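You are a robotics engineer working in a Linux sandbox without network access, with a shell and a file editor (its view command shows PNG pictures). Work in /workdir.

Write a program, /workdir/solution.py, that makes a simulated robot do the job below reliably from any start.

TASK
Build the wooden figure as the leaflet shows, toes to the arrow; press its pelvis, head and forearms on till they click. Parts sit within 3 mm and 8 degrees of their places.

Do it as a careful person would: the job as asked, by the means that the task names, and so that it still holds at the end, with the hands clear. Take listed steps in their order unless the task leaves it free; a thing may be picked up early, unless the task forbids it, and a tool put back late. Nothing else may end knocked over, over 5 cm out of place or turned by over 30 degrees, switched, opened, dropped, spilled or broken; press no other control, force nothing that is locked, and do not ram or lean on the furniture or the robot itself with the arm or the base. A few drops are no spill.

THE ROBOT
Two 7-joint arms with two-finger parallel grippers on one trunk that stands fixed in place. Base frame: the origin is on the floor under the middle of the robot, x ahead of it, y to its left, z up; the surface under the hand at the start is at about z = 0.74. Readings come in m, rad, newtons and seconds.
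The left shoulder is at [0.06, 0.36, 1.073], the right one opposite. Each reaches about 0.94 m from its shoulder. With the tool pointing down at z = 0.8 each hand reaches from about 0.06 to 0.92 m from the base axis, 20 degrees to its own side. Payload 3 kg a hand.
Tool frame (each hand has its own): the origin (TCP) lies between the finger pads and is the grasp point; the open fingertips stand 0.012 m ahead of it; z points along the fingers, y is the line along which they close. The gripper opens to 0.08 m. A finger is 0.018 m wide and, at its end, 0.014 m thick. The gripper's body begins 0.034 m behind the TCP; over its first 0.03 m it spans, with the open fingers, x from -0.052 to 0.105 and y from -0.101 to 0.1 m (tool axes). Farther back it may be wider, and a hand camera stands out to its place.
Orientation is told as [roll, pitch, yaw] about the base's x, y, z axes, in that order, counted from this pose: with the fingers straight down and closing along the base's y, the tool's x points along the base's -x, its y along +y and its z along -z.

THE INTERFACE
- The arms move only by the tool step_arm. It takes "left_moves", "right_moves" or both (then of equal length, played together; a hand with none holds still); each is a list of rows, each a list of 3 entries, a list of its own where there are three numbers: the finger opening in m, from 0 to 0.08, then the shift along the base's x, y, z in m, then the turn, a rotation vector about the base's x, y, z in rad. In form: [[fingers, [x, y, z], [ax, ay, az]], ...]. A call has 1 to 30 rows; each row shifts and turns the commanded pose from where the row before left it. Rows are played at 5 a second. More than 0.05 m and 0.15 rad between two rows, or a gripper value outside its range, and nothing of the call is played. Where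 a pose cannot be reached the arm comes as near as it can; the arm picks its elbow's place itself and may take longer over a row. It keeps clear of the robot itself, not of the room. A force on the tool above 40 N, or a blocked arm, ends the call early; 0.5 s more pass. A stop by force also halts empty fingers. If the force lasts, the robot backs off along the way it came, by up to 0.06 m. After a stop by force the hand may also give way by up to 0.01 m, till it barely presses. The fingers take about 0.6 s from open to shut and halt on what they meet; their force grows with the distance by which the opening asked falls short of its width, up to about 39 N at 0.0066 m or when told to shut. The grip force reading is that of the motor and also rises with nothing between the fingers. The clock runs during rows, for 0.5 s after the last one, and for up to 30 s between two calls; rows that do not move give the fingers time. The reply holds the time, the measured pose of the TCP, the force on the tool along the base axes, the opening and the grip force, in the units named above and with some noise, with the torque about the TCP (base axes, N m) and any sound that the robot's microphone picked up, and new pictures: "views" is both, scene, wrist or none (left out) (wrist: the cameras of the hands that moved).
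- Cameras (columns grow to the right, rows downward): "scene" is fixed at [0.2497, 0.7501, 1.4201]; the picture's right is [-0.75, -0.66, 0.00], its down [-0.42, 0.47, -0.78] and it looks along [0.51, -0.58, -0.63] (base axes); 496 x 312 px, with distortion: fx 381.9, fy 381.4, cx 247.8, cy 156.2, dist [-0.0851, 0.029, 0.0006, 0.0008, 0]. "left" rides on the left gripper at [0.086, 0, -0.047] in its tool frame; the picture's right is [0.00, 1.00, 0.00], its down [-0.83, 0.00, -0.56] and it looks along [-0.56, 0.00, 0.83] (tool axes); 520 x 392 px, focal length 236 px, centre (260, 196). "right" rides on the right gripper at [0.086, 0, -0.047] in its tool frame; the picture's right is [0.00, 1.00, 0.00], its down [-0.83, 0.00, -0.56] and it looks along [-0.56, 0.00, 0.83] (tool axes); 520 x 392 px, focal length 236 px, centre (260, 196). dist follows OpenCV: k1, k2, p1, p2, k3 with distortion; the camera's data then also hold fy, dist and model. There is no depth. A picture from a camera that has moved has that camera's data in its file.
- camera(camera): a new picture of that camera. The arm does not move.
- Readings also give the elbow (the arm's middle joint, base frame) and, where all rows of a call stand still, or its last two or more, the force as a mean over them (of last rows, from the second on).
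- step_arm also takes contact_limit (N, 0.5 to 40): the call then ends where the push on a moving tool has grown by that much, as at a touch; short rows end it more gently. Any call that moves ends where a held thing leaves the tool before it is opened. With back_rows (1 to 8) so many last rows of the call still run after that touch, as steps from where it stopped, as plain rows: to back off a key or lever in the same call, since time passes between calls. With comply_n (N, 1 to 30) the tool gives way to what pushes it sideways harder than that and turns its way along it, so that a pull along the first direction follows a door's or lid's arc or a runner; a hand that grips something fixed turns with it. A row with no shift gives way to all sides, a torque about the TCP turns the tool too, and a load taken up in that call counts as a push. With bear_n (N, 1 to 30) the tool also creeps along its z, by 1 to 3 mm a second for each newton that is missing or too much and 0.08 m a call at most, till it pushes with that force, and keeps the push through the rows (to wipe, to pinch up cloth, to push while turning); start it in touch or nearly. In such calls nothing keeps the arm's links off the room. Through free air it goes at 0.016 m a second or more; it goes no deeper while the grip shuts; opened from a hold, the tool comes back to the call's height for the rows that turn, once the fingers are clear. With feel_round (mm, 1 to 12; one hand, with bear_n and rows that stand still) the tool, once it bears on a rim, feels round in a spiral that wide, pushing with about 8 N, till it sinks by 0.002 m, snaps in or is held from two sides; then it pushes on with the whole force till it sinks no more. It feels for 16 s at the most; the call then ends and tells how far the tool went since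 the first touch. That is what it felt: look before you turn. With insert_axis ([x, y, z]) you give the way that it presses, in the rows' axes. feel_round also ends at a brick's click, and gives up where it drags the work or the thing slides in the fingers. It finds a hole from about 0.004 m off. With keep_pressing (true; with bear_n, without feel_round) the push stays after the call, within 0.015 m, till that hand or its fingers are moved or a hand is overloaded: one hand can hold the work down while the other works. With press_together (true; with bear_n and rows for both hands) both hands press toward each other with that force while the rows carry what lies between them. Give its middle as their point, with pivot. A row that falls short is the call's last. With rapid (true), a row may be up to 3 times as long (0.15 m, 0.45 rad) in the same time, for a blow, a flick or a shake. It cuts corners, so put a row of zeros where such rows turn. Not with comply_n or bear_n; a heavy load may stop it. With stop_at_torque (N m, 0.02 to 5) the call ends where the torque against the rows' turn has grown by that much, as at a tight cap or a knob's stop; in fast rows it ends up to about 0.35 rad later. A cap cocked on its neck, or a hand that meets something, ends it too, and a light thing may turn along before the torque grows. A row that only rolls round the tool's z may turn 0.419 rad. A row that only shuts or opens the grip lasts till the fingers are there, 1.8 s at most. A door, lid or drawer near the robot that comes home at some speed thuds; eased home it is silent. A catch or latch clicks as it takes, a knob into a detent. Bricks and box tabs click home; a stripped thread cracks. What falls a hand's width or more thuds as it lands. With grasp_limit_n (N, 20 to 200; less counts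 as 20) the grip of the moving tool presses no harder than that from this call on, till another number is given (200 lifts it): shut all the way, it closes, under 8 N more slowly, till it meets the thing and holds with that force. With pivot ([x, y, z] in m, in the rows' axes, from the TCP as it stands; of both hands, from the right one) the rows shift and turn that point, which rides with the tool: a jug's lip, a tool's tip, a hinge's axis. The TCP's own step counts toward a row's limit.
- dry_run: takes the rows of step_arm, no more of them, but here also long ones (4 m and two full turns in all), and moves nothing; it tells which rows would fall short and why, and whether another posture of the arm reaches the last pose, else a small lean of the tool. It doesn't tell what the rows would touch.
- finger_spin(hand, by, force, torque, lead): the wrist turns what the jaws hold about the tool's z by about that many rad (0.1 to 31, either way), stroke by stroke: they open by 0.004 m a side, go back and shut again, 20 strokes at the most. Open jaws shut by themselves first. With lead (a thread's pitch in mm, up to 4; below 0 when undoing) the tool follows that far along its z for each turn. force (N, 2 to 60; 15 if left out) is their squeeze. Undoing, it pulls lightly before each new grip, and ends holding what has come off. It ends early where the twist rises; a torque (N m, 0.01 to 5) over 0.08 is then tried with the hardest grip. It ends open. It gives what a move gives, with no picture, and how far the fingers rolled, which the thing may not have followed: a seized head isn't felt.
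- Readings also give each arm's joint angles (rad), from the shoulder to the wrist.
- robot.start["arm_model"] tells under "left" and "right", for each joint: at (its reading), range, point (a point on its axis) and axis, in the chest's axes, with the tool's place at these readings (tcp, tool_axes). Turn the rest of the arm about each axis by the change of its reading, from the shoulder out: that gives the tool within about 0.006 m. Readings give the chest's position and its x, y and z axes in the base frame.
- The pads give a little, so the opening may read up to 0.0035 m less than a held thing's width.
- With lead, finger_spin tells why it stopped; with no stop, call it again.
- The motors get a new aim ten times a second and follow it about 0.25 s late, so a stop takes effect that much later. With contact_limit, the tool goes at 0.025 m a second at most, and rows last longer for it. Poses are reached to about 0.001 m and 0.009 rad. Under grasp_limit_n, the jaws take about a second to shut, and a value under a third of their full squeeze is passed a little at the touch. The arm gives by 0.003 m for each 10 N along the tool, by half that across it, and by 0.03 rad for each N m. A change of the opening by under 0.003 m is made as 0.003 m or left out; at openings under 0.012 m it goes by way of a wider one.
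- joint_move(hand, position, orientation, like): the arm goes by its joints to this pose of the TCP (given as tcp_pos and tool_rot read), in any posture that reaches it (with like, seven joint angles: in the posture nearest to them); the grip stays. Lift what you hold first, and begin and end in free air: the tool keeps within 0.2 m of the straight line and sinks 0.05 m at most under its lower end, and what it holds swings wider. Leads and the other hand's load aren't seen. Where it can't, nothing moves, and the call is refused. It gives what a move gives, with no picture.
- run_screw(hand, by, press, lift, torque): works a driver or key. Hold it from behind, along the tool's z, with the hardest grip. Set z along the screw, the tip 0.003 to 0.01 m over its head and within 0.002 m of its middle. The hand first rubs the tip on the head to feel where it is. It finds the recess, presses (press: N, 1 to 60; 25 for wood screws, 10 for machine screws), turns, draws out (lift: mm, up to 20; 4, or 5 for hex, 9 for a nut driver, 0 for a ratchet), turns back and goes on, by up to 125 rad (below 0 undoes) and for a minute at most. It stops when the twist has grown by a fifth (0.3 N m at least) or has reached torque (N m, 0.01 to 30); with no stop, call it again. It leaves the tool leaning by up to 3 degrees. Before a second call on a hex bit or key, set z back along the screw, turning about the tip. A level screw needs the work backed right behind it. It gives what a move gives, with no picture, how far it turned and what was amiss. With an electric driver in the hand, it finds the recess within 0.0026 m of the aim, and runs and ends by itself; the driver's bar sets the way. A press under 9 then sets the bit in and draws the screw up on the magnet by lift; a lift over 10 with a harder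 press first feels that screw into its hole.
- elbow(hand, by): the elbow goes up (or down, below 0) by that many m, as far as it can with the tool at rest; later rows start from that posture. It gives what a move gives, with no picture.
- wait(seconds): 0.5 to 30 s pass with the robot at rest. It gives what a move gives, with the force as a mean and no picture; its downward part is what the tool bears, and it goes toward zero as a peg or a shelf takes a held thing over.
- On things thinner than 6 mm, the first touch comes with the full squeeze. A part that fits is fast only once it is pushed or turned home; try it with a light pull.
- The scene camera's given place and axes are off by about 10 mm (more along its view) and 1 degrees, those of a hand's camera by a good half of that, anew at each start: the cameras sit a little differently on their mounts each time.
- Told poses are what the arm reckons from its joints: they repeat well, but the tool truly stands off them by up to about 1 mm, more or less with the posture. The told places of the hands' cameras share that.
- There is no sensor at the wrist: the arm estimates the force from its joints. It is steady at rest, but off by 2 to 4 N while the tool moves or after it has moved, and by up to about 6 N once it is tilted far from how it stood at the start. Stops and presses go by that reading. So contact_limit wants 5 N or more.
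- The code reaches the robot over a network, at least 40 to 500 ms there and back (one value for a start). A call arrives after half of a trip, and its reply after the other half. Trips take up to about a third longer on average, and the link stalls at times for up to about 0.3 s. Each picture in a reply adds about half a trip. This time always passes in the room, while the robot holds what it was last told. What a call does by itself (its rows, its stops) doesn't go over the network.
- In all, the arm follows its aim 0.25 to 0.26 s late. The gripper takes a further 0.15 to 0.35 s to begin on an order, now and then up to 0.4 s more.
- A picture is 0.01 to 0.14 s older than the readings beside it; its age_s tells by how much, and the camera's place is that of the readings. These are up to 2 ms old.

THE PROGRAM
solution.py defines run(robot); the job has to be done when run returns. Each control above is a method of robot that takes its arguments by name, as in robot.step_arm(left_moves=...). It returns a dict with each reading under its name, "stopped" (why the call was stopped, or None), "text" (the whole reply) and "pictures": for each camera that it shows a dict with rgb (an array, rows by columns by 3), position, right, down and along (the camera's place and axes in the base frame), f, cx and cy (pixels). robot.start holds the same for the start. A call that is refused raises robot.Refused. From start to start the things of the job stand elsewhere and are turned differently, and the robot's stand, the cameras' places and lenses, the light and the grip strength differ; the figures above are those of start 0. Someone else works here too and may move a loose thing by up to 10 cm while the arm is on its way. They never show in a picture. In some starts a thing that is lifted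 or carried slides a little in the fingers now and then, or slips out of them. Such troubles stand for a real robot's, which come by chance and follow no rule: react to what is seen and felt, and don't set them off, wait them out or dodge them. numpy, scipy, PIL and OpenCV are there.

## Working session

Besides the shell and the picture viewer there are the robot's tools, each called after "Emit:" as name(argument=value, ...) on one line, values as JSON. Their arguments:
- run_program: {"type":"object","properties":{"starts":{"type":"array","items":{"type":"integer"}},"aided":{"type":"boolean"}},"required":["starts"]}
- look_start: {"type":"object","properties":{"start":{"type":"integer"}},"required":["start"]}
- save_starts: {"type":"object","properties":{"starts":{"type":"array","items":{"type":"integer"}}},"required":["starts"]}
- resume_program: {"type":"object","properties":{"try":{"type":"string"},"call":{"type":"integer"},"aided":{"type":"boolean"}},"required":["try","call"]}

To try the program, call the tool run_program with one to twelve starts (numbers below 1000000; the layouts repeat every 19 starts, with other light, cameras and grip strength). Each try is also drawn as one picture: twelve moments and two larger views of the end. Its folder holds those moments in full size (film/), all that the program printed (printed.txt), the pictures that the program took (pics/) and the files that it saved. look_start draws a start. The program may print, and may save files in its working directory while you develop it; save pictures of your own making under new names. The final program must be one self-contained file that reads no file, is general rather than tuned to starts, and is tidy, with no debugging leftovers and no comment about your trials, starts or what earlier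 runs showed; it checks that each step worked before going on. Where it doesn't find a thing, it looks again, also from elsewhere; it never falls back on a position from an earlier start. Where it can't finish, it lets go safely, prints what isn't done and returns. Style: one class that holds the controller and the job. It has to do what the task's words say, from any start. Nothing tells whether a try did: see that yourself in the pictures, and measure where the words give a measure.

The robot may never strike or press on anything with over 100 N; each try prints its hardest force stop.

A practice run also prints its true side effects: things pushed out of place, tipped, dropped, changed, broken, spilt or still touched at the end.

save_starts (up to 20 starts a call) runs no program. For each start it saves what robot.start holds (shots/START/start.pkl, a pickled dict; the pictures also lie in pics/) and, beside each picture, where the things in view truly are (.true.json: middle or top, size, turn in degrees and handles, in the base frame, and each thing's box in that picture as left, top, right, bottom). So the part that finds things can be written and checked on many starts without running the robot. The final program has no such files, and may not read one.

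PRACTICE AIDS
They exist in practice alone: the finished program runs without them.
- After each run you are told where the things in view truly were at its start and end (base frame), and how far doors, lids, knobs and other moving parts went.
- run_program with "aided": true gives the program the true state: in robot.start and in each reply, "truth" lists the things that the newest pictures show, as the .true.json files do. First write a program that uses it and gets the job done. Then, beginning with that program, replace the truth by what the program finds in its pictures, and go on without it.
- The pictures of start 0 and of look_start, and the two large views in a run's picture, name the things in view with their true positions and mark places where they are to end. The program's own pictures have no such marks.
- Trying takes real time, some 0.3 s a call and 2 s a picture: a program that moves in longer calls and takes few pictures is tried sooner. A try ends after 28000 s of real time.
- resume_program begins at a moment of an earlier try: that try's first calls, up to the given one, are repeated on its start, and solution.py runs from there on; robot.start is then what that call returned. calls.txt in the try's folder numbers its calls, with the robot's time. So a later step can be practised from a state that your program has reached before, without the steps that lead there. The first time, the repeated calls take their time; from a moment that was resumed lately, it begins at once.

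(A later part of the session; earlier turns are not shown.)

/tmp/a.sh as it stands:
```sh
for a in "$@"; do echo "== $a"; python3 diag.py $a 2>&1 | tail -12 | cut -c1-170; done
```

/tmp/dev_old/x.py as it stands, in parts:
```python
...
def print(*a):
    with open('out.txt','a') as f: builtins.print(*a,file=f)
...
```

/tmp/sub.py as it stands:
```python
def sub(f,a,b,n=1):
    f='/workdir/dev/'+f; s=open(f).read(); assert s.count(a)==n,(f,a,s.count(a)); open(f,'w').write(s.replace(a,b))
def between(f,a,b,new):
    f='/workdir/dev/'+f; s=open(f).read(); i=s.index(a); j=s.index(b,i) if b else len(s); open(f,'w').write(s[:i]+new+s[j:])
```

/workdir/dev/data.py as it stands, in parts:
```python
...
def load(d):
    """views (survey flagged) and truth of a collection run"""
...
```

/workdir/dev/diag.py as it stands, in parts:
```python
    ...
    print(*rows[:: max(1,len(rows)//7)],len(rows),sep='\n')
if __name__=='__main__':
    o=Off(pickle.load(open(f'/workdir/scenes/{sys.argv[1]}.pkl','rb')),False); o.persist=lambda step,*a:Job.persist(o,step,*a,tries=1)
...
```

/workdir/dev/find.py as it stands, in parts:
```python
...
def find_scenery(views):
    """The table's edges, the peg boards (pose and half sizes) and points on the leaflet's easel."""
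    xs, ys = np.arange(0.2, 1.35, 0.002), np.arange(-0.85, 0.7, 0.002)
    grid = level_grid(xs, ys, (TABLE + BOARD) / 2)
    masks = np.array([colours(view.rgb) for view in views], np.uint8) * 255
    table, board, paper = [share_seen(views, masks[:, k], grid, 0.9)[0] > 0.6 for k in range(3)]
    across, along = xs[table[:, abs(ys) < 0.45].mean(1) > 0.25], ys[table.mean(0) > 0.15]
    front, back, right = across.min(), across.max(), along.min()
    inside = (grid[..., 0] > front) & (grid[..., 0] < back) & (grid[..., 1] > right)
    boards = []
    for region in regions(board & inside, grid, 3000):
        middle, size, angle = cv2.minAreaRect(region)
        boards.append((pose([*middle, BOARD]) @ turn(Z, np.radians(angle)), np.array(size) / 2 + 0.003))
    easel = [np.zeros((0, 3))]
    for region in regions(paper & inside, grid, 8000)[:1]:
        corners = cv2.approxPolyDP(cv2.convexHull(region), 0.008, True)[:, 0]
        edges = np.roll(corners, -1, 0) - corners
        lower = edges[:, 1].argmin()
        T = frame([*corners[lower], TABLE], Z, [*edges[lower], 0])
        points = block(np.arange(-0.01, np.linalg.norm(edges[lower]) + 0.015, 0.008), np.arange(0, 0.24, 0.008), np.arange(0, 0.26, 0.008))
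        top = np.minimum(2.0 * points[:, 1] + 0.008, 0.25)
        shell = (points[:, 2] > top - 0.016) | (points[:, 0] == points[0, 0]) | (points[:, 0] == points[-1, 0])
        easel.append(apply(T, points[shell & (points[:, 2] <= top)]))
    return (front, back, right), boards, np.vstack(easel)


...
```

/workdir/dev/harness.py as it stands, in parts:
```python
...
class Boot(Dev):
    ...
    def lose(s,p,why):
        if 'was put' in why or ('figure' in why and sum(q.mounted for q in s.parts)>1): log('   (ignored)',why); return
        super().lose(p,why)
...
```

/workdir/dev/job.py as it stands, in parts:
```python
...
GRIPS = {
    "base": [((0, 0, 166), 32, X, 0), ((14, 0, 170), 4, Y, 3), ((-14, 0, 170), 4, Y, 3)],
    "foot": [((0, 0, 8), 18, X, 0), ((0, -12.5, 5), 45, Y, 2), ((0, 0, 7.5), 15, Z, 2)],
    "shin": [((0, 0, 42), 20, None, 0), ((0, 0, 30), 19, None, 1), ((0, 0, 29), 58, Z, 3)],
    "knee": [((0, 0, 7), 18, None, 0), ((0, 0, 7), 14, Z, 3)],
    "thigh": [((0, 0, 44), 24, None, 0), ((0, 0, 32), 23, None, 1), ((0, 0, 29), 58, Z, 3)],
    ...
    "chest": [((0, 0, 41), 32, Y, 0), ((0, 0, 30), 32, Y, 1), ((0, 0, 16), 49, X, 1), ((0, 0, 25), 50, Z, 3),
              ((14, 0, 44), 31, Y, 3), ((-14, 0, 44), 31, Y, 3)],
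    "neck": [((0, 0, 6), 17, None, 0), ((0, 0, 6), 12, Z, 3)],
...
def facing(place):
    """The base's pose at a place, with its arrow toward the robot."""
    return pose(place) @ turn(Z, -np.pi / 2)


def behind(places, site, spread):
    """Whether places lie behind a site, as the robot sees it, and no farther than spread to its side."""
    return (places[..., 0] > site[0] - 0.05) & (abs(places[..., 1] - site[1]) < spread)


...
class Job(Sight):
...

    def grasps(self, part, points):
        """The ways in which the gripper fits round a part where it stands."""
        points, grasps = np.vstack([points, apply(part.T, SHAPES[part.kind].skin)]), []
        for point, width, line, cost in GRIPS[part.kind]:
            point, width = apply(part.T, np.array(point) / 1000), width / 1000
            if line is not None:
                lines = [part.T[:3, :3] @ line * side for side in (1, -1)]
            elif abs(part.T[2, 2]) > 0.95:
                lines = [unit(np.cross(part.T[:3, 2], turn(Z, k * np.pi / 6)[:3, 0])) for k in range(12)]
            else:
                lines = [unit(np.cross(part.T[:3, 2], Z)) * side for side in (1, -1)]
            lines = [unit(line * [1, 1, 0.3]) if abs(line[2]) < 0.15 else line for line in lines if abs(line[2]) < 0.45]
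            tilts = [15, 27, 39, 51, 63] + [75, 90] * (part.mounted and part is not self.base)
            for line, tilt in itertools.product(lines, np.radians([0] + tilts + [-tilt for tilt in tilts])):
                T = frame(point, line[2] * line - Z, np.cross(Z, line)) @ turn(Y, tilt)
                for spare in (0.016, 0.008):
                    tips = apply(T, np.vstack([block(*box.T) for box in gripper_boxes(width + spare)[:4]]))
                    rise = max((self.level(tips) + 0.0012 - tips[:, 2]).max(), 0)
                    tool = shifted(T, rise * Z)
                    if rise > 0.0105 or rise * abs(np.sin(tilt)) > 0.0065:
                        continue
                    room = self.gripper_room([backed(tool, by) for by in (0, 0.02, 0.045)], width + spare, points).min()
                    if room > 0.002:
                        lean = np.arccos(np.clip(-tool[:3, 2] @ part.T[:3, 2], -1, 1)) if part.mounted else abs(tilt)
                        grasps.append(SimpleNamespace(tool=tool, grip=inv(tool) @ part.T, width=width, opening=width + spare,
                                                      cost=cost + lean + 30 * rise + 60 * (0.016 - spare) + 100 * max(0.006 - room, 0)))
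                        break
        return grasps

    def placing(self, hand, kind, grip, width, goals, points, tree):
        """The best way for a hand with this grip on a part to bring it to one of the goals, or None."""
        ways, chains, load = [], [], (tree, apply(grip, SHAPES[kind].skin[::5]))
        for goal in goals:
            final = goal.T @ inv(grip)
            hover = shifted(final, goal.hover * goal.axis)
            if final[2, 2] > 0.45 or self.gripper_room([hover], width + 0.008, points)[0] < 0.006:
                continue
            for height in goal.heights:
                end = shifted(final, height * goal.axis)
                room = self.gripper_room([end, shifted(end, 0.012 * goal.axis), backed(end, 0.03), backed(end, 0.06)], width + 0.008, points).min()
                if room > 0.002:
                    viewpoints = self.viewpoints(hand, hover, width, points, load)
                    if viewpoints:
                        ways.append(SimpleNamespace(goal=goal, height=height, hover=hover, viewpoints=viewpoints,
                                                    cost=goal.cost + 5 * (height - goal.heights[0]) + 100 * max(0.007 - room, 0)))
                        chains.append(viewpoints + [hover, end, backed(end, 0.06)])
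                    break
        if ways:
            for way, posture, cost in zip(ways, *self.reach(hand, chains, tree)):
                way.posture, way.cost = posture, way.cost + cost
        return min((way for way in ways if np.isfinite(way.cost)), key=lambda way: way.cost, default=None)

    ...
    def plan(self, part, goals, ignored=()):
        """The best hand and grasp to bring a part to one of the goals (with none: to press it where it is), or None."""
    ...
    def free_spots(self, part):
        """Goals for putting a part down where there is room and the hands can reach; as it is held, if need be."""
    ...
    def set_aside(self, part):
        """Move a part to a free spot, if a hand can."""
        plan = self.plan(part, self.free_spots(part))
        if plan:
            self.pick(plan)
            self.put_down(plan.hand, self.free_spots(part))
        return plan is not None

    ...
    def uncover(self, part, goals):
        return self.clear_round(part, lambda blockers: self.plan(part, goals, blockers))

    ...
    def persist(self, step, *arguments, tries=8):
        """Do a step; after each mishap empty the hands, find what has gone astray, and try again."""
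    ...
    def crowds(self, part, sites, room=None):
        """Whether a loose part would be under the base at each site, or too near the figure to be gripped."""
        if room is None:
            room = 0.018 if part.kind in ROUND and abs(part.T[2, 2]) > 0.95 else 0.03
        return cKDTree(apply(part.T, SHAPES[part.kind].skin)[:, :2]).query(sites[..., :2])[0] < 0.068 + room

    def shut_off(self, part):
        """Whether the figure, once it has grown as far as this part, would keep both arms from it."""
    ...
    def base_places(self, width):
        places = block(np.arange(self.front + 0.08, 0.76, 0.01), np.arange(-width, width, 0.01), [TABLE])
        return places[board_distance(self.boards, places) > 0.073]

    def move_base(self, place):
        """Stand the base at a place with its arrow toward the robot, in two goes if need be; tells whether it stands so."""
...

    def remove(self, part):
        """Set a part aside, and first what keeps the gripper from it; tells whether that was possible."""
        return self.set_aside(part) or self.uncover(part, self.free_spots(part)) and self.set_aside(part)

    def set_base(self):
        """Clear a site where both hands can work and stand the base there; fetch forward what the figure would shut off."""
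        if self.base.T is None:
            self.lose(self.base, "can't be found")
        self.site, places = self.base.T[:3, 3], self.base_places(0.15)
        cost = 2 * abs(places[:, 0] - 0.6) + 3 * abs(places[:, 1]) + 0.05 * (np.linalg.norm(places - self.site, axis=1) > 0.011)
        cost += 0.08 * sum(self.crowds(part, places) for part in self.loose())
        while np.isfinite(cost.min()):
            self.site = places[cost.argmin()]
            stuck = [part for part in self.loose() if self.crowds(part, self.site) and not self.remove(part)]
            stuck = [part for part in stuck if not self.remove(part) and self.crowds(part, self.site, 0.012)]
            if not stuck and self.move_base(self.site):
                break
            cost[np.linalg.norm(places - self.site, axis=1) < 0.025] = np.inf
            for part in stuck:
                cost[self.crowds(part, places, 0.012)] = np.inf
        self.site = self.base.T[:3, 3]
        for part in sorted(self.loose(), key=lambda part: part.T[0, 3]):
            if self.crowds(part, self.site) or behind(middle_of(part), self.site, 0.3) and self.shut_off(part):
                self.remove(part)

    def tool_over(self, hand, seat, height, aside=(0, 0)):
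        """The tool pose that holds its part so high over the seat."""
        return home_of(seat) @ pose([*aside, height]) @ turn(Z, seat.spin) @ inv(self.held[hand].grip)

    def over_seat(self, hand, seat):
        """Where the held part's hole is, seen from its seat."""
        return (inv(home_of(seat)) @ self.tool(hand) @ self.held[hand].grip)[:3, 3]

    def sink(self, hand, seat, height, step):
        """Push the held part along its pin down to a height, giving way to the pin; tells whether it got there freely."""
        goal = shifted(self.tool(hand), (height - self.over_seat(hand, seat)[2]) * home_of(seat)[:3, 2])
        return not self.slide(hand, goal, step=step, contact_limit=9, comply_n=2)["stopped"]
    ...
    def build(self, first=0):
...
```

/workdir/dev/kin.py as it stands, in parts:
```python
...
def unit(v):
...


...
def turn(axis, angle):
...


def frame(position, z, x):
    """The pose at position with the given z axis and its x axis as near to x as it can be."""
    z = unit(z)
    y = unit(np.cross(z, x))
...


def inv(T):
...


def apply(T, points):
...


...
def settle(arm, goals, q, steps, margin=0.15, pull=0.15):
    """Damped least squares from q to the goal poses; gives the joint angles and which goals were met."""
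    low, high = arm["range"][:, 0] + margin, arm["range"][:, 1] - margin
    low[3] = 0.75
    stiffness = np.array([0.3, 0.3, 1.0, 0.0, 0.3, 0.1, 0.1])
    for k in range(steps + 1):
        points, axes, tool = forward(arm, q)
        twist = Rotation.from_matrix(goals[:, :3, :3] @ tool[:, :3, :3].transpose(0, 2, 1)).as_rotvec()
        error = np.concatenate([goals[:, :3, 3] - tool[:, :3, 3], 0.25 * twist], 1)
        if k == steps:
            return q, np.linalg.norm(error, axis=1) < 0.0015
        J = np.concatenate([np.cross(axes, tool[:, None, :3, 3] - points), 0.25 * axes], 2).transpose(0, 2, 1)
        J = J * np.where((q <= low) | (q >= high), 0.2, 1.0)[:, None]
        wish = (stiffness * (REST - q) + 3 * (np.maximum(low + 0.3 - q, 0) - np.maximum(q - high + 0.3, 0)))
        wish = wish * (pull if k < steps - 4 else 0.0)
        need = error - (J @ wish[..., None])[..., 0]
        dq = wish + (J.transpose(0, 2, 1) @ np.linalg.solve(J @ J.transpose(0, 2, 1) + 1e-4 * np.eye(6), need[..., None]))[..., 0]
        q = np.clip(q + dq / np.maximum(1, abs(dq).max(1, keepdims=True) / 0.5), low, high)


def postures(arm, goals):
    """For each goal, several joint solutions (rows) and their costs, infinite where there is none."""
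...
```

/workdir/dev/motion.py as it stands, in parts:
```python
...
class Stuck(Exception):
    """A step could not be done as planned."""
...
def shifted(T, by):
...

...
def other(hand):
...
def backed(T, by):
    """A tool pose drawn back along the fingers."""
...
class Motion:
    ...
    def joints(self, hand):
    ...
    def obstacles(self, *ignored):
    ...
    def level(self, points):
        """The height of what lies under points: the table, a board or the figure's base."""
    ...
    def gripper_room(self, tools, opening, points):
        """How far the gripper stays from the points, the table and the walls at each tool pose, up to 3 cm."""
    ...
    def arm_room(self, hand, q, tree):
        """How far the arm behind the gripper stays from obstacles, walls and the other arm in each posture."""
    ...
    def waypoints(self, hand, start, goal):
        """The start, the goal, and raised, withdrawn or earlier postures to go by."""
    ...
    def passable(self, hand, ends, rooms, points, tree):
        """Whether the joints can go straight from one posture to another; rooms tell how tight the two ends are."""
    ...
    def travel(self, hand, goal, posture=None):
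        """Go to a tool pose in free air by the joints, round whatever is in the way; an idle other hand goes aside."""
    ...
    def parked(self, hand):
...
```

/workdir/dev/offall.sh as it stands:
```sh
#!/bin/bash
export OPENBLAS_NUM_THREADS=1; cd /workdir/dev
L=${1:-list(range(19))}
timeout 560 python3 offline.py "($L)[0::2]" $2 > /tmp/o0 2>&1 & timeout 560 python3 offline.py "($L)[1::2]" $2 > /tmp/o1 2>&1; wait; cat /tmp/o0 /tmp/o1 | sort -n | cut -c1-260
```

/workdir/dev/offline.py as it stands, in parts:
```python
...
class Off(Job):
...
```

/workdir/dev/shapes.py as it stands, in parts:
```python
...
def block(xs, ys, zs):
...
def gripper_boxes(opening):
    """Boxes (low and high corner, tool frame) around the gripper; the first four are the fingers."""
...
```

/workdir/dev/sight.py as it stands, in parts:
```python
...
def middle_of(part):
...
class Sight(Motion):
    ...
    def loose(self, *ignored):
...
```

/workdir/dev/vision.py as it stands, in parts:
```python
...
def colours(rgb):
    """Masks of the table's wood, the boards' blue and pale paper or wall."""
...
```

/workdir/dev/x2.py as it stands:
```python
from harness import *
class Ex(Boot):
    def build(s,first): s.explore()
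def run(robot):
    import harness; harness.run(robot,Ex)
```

```bash
cd /workdir/dev; export OPENBLAS_NUM_THREADS=1
python3 - <<'E'
from sub import *
sub('kin.py','low[3] = 0.75','low[3] = 0.53')
sub('job.py','((14, 0, 44), 31, Y, 3), ((-14, 0, 44), 31, Y, 3)],','*[((side * x, 0, z), width, Y, 3) for side in (1, -1) for x, z, width in ((14, 44, 31), (31, 42, 19))]],')
sub('job.py','"shin": [((0, 0, 42), 20, None, 0),','"shin": [((0, 0, 43), 20, None, 0),')
between('job.py','    def grasps(self','    def placing(self','''    def grasps(self, part, points):
        """The ways in which the gripper fits round a part where it stands; far ones may be taken with the very fingertips."""
        points, grasps = np.vstack([points, apply(part.T, SHAPES[part.kind].skin)]), []
        outward = min((middle_of(part) - arm["points"][1] for arm in self.arms.values()), key=np.linalg.norm)
        for point, width, line, cost in GRIPS[part.kind]:
            point, width = apply(part.T, np.array(point) / 1000), width / 1000
            if line is not None:
                lines = [part.T[:3, :3] @ line * side for side in (1, -1)]
            elif abs(part.T[2, 2]) > 0.95:
                lines = [unit(np.cross(part.T[:3, 2], apply(turn(Z, k * np.pi / 6), outward * [1, 1, 0]))) for k in range(12)]
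            else:
                lines = [unit(np.cross(part.T[:3, 2], Z)) * side for side in (1, -1)]
            lines = [unit(line * [1, 1, 0.3]) if abs(line[2]) < 0.15 else line for line in lines if abs(line[2]) < 0.45]
            tilts = [15, 27, 38, 49, 62] + [75, 90] * (part.mounted and part is not self.base)
            for line, tilt in itertools.product(lines, np.radians([0] + tilts + [-tilt for tilt in tilts])):
                T = frame(point, line[2] * line - Z, np.cross(Z, line)) @ turn(Y, tilt)
                for shy in (0, 0.008):
                    grasp = self.fitted(backed(T, shy), point, width, points)
                    if grasp:
                        lean = np.arccos(np.clip(-T[:3, 2] @ part.T[:3, 2], -1, 1)) if part.mounted else abs(tilt)
                        grasp.grip, grasp.cost = inv(grasp.tool) @ part.T, grasp.cost + cost + lean + 50 * shy
                        grasps.append(grasp)
                        if np.linalg.norm(outward) < 0.89 or T[:3, 2] @ unit(outward) < 0.5:
                            break
        return grasps

    def fitted(self, T, point, width, points):
        """A grasp at tool pose T, raised till the fingertips are off the table, if the pads still meet the point and there is room."""
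        for spare in (0.016, 0.008):
            tips = apply(T, np.vstack([block(*box.T) for box in gripper_boxes(width + spare)[:4]]))
            tool = shifted(T, max((self.level(tips) + 0.0012 - tips[:, 2]).max(), 0) * Z)
            x, _, z = apply(inv(tool), point)
            if abs(x) < 0.0065 and z < 0.0102:
                room = self.gripper_room([backed(tool, by) for by in (0, 0.02, 0.045)], width + spare, points).min()
                if room > 0.002:
                    return SimpleNamespace(tool=tool, width=width, opening=width + spare,
                                           cost=30 * np.hypot(x, z) + 60 * (0.016 - spare) + 100 * max(0.006 - room, 0))
        return None

''')
between('job.py','    def remove(self','    def tool_over(self','''    def remove(self, part):
        """Set a part aside, and first what keeps the gripper from it; tells whether that was possible."""
        return self.set_aside(part) or self.uncover(part, self.free_spots(part)) and self.set_aside(part)

    def make_way(self, part):
        """Move the base to where it doesn't keep the arms from a part; tells whether there is such a place."""
        places, stood = self.base_places(0.5), self.base.T
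        places = places[cKDTree(self.obstacles(self.base)[:, :2]).query(places[:, :2])[0] > 0.078]
        while len(places) and self.plan(part, self.free_spots(part), [self.base]):
            place = places[np.linalg.norm(places - self.site, axis=1).argmin()]
            self.base.T = facing(place)
            helps = self.plan(part, self.free_spots(part))
            self.base.T = stood
            if helps and self.move_base(place):
                return True
            places = places[np.linalg.norm(places - place, axis=1) > 0.035]
        return False

    def set_base(self):
        """Clear a site where both hands can work, fetch forward what the figure would shut off, and stand the base there."""
        if self.base.T is None:
            self.lose(self.base, "can't be found")
        places = self.base_places(0.15)
        cost = 2 * abs(places[:, 0] - 0.6) + 3 * abs(places[:, 1]) + 0.08 * sum(self.crowds(part, places) for part in self.loose())
        while np.isfinite(cost.min(initial=np.inf)):
            self.site = places[cost.argmin()]
            awkward = [part for part in sorted(self.loose(), key=lambda part: part.T[0, 3])
                       if self.crowds(part, self.site) or behind(middle_of(part), self.site, 0.4) and self.shut_off(part)]
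            awkward = [part for part in awkward if not self.set_aside(part)]
            awkward = [part for part in awkward if not (self.remove(part) or self.make_way(part) and self.set_aside(part))]
            if not any(self.crowds(part, self.site, 0.008) for part in awkward) and self.move_base(self.site):
                return
            cost[np.linalg.norm(places - self.site, axis=1) < 0.025] = np.inf
        raise Stuck("the base can't be stood in reach")

''')
sub('find.py','''    masks = np.array([colours(view.rgb) for view in views], np.uint8) * 255
''','''    masks = np.array([np.array(colours(view.rgb)) & (view.maps[WOOD] < 100) for view in views], np.uint8) * 255
''')
sub('diag.py',"if __name__","if __name__")
E
rm ../scenes/1.pkl ../scenes/10.pkl; python3 offline.py make; ./offall.sh '[1,4,5,6,7,8,9,10,11,12]'
```

```text
1 [] ['pelvis', 'head', 'thigh'] [ 0.49  1.22 -0.57]
10 ['knee'] ['pelvis', 'head'] [ 0.49  1.21 -0.57]
1 ok 427 79s site[0.66 0.  ] NO pelvis; NO pelvis; B; + pelvis; B; + thigh
4 FAIL put the left forearm on 391 63s site[0.63 0.  ] + thigh; + shin; B; + pelvis; !! there is no free way; !! there is no free way
5 FAIL put the chest on 282 74s site[ 0.6  -0.01] + foot; NO chest; NO chest; B; + thigh; NO chest; !! no chest can be taken; NO chest; !! no chest can be taken
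6 ok 410 68s site[0.6 0. ] + upper arm; B; + head
7 ok 419 70s site[ 0.62 -0.02] + pelvis; B; + shin
8 FAIL put the right foot on 195 81s site[0.67 0.  ] + shin; B; + thigh; + foot; + foot; + foot; + foot; !! no foot can be taken; + foot; + foot; + foot; + foot; !! no foot can be taken
9 ok 390 61s site[0.59 0.  ] + neck; B
10 FAIL put the right knee on 157 28s site[0.6 0. ] + foot; B; !! no knee can be taken; !! no knee can be taken
11 ok 395 62s site[0.6 0. ] B; + upper arm
12 ok 424 65s site[0.6 0. ] + neck; + thigh; B; + foot
```

```bash
cd /workdir/dev; export OPENBLAS_NUM_THREADS=1; cat > /tmp/e.py <<'E'
import sys; sys.path.insert(0,'/workdir/dev')
from offline import *
job.fit=lambda k,T,*a,**kw:(T,1,100)
o=Off(pickle.load(open(f'/workdir/scenes/{sys.argv[1]}.pkl','rb')),False); o.persist=lambda step,*a:Job.persist(o,step,*a,tries=1)
def tr(hand,goal,posture=None):
    try: Job.travel(o,hand,goal,posture)
    except Stuck as e:
        if 'free way' in str(e):
            pts=o.obstacles(); tree=cKDTree(pts); print(hand,'held',{h:p and p.kind for h,p in o.held.items()},'from',o.joints(hand),o.tool(hand)[:3,3],o.tool(hand)[:3,2],'to',posture,goal[:3,3],goal[:3,2],'other',o.joints(other(hand)),o.parked(other(hand)))
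            N=o.waypoints(hand,o.joints(hand),posture); R=o.room(hand,N,pts,tree); print((1000*R).round(),(1000*o.arm_room(hand,N,tree)).round())
            for e in (0,1): print(e,[int(o.passable(hand,N[[e,k][::1-2*e]],R[[e,k][::1-2*e]],pts,tree)) for k in range(len(N))])
            sys.exit()
        raise
o.travel=tr
def sa(p):
    if p.kind=='foot' and sys.argv[1]=='8' and o.step>1:
        print(p.T[:3,3],p.T[:3,2],o.base.T[:3,3],[(q.kind,middle_of(q)) for q in o.loose() if np.linalg.norm(middle_of(q)-o.site)<0.2]); sys.exit()
    return Off.set_aside(o,p)
o.set_aside=sa
o.build()
E
(python3 /tmp/e.py 4; python3 /tmp/e.py 8) > /tmp/o0 2>&1 & bash /tmp/a.sh "5 chest" > /tmp/o1; wait; cat /tmp/o0 /tmp/o1 | cut -c1-400
```

```text
right held {'left': None, 'right': None} from [0.23 0.14 0.09 1.99 0.74 0.87 1.22] [ 0.63 -0.1   1.07] [ 0.07  0.58 -0.81] to [ 0.39  0.74 -0.04  1.7  -0.51  1.42 -0.47] [ 0.6  -0.26  0.82] [-0.34 -0.67 -0.66] other [-0.08 -0.91  0.01  2.66  0.    1.4  -0.08] True
[ 23.  16.  30.  30.  30.  30.  30. -19.   1.  30. -13.  30.  30.  30.  30.  30.  30.  30.  30.  30.  30.  30.  30.  30.  30.  30.  30.  30.  30.  30.  30.  30.  30.  30.] [186.  16. 173. 180. 164. 148. 148. -19.   1.  36. -13. 189. 163. 148. 147. 182. 147. 174. 177. 164. 173. 148. 165. 157. 166. 154. 148. 151. 153. 216.  36. 204. 158. 181.]
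0 [1, 0, 1, 1, 1, 1, 1, 0, 0, 0, 0, 0, 1, 1, 1, 1, 1, 1, 1, 1, 1, 1, 1, 1, 1, 1, 1, 1, 1, 1, 0, 1, 0, 1]
1 [0, 1, 0, 0, 0, 0, 0, 0, 0, 0, 0, 0, 0, 0, 0, 0, 0, 0, 0, 0, 0, 0, 0, 0, 0, 0, 0, 0, 0, 0, 0, 0, 0, 0]
[0.84 0.38 0.75] [ 0.  0. -1.] [0.67 0.   0.74] [('pelvis', array([ 0.63, -0.18,  0.76])), ('waist', array([ 0.71, -0.09,  0.75])), ('head', array([ 0.55, -0.09,  0.76])), ('shin', array([0.53, 0.09, 0.77])), ('knee', array([0.6 , 0.15, 0.75])), ('upper arm', array([ 0.75, -0.16,  0.75]))]
== 5 chest
base [ 0.71 -0.04] front 0.49400000000000027 chest [ 0.91 -0.13  0.77] [ 0. -0.  1.] []
grasps 88 w/o others 94 spots 72
0
```

```bash
cd /workdir/dev; export OPENBLAS_NUM_THREADS=1; python3 - <<'E'
from offline import *
import glob,json
o=Off(pickle.load(open('/workdir/scenes/5.pkl','rb')),False); p=[q for q in o.parts if q.kind=='chest'][0]; print(p.T[:3,0],p.T[:3,3])
GRIPS['chest']+=[((s*45,0,54),4.6,Y,3) for s in (1,-1)]
sh=o.arms['right']['points'][1]; r=[]
for g in o.grasps(p,o.obstacles(p)):
    c=backed(g.tool,0.21)[:3,3]-sh; z=g.tool[:3,2]; a=c@z; b=np.linalg.norm(c-a*z); r.append((round(np.hypot(a,b-0.088),4),g.width,round(np.degrees(np.arccos(-z[2]))),np.isfinite(postures(o.arms['right'],g.tool[None])[1]).any()))
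print(*sorted(r)[:8],sep='\n')
P=o.arms['right']['points']; print(np.linalg.norm(P[3]-P[1])+np.linalg.norm(P[4]-P[3]))
import data
for d in data.RUNS:
    n=int(d.split('start')[1])%19
    if n in (8,10,16,6):
        V,tr=data.load(d); print(n,d[-7:],[(t['name'],t['centre'],t['tilt']) for t in tr if (t['tilt']>5 and t['name'][-4:] not in('lvis','head')) or (n==10 and 'knee' in t['name'])])
E
```

```text
[ 0.78 -0.63 -0.  ] [ 0.91 -0.13  0.74]
(np.float64(0.7163), 0.0046, 38, np.True_)
(np.float64(0.7163), 0.0046, 38, np.True_)
(np.float64(0.7197), 0.0046, 38, np.False_)
(np.float64(0.7197), 0.0046, 38, np.False_)
(np.float64(0.7249), 0.019, 38, np.False_)
(np.float64(0.7249), 0.019, 38, np.False_)
(np.float64(0.7272), 0.0046, 27, np.False_)
(np.float64(0.7272), 0.0046, 27, np.False_)
0.7192780178060405
8 start27 [('upper arm', [0.753, -0.152, 0.748], 93)]
10 start29 [('knee ball', [0.808, 0.138, 0.747], 0), ('knee ball', [0.795, 0.478, 0.747], 0)]
16 start35 []
6 start44 []
8 start46 [('upper arm', [0.753, -0.152, 0.748], 93)]
10 start48 [('knee ball', [0.808, 0.138, 0.747], 0), ('knee ball', [0.795, 0.478, 0.747], 0)]
```

```bash
cd /workdir; ls -la dev; wc -l dev/*.py; cat solution.py
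```

```text
total 564
drwxr-xr-x  3 agent agent  4096 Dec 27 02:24 .
drwxr-xr-x 10 agent agent  4096 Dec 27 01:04 ..
drwxr-xr-x  2 agent agent  4096 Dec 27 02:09 __pycache__
-rw-r--r--  1 agent agent   314 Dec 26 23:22 c2.py
-rw-r--r--  1 agent agent  4109 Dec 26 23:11 cal.py
-rw-r--r--  1 agent agent   325 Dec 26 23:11 cal0.pkl
-rw-r--r--  1 agent agent   325 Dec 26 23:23 cal5.pkl
-rw-r--r--  1 agent agent  2283 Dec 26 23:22 cal6.pkl
-rw-r--r--  1 agent agent  3533 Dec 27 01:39 collect.py
-rw-r--r--  1 agent agent  2790 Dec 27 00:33 data.py
-rw-r--r--  1 agent agent  1805 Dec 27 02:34 diag.py
-rw-r--r--  1 agent agent 11741 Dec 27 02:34 find.py
-rw-r--r--  1 agent agent  7779 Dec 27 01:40 harness.py
-rw-r--r--  1 agent agent 33061 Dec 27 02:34 job.py
-rw-r--r--  1 agent agent  4241 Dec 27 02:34 kin.py
-rw-r--r--  1 agent agent  4439 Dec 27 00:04 label.py
-rw-r--r--  1 agent agent  1799 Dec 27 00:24 label2.py
-rw-r--r--  1 agent agent  1137 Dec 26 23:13 m1.py
-rw-r--r--  1 agent agent  1811 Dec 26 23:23 m2.py
-rw-r--r--  1 agent agent   803 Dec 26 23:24 m3.py
-rw-r--r--  1 agent agent   641 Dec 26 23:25 m4.py
-rw-r--r--  1 agent agent  1213 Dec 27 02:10 map.py
-rw-r--r--  1 agent agent 13328 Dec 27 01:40 motion.py
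-rw-r--r--  1 agent agent 92577 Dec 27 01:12 net.pkl
-rw-r--r--  1 agent agent   185 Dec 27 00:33 net.py
-rw-r--r--  1 agent agent 92543 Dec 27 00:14 net0.pkl
-rw-r--r--  1 agent agent 92577 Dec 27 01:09 net1.pkl
-rwxr-xr-x  1 agent agent   278 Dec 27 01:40 o.sh
-rwxr-xr-x  1 agent agent   260 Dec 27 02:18 offall.sh
-rw-r--r--  1 agent agent  3984 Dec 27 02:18 offline.py
-rw-r--r--  1 agent agent  4097 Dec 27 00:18 refine.py
-rw-r--r--  1 agent agent   349 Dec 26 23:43 sh2.py
-rw-r--r--  1 agent agent  7347 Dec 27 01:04 shapes.py
-rw-r--r--  1 agent agent   740 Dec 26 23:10 show.py
-rw-r--r--  1 agent agent 10626 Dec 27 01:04 sight.py
-rw-r--r--  1 agent agent   285 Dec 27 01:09 sub.py
-rw-r--r--  1 agent agent   784 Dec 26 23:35 t1.py
-rw-r--r--  1 agent agent  1043 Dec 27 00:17 t10.py
-rw-r--r--  1 agent agent  1047 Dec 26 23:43 t2.py
-rw-r--r--  1 agent agent   412 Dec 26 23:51 t3.py
-rw-r--r--  1 agent agent   404 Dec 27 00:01 t4.py
-rw-r--r--  1 agent agent  2179 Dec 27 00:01 t5.py
-rw-r--r--  1 agent agent   945 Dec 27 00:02 t6.py
-rw-r--r--  1 agent agent  1561 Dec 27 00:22 t7.py
-rw-r--r--  1 agent agent  1749 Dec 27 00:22 t8.py
-rw-r--r--  1 agent agent   593 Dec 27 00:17 t9.py
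-rw-r--r--  1 agent agent  6223 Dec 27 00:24 train.py
-rw-r--r--  1 agent agent 11973 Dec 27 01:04 vision.py
-rw-r--r--  1 agent agent  1378 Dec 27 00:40 vw.py
-rw-r--r--  1 agent agent  1535 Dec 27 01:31 x.py
-rw-r--r--  1 agent agent   132 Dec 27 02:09 x2.py
     9 dev/c2.py
    71 dev/cal.py
    46 dev/collect.py
    51 dev/data.py
    26 dev/diag.py
   213 dev/find.py
   107 dev/harness.py
   566 dev/job.py
    91 dev/kin.py
    77 dev/label.py
    29 dev/label2.py
    22 dev/m1.py
    29 dev/m2.py
     7 dev/m3.py
    13 dev/m4.py
    16 dev/map.py
   260 dev/motion.py
     4 dev/net.py
    69 dev/offline.py
    43 dev/refine.py
     7 dev/sh2.py
   134 dev/shapes.py
    13 dev/show.py
   196 dev/sight.py
     4 dev/sub.py
    13 dev/t1.py
    18 dev/t10.py
    17 dev/t2.py
     6 dev/t3.py
     9 dev/t4.py
    32 dev/t5.py
    16 dev/t6.py
    21 dev/t7.py
    25 dev/t8.py
     8 dev/t9.py
    94 dev/train.py
   236 dev/vision.py
    21 dev/vw.py
    20 dev/x.py
     5 dev/x2.py
  2644 total
import sys
sys.path.insert(0,'/workdir/dev')
from x2 import run
```

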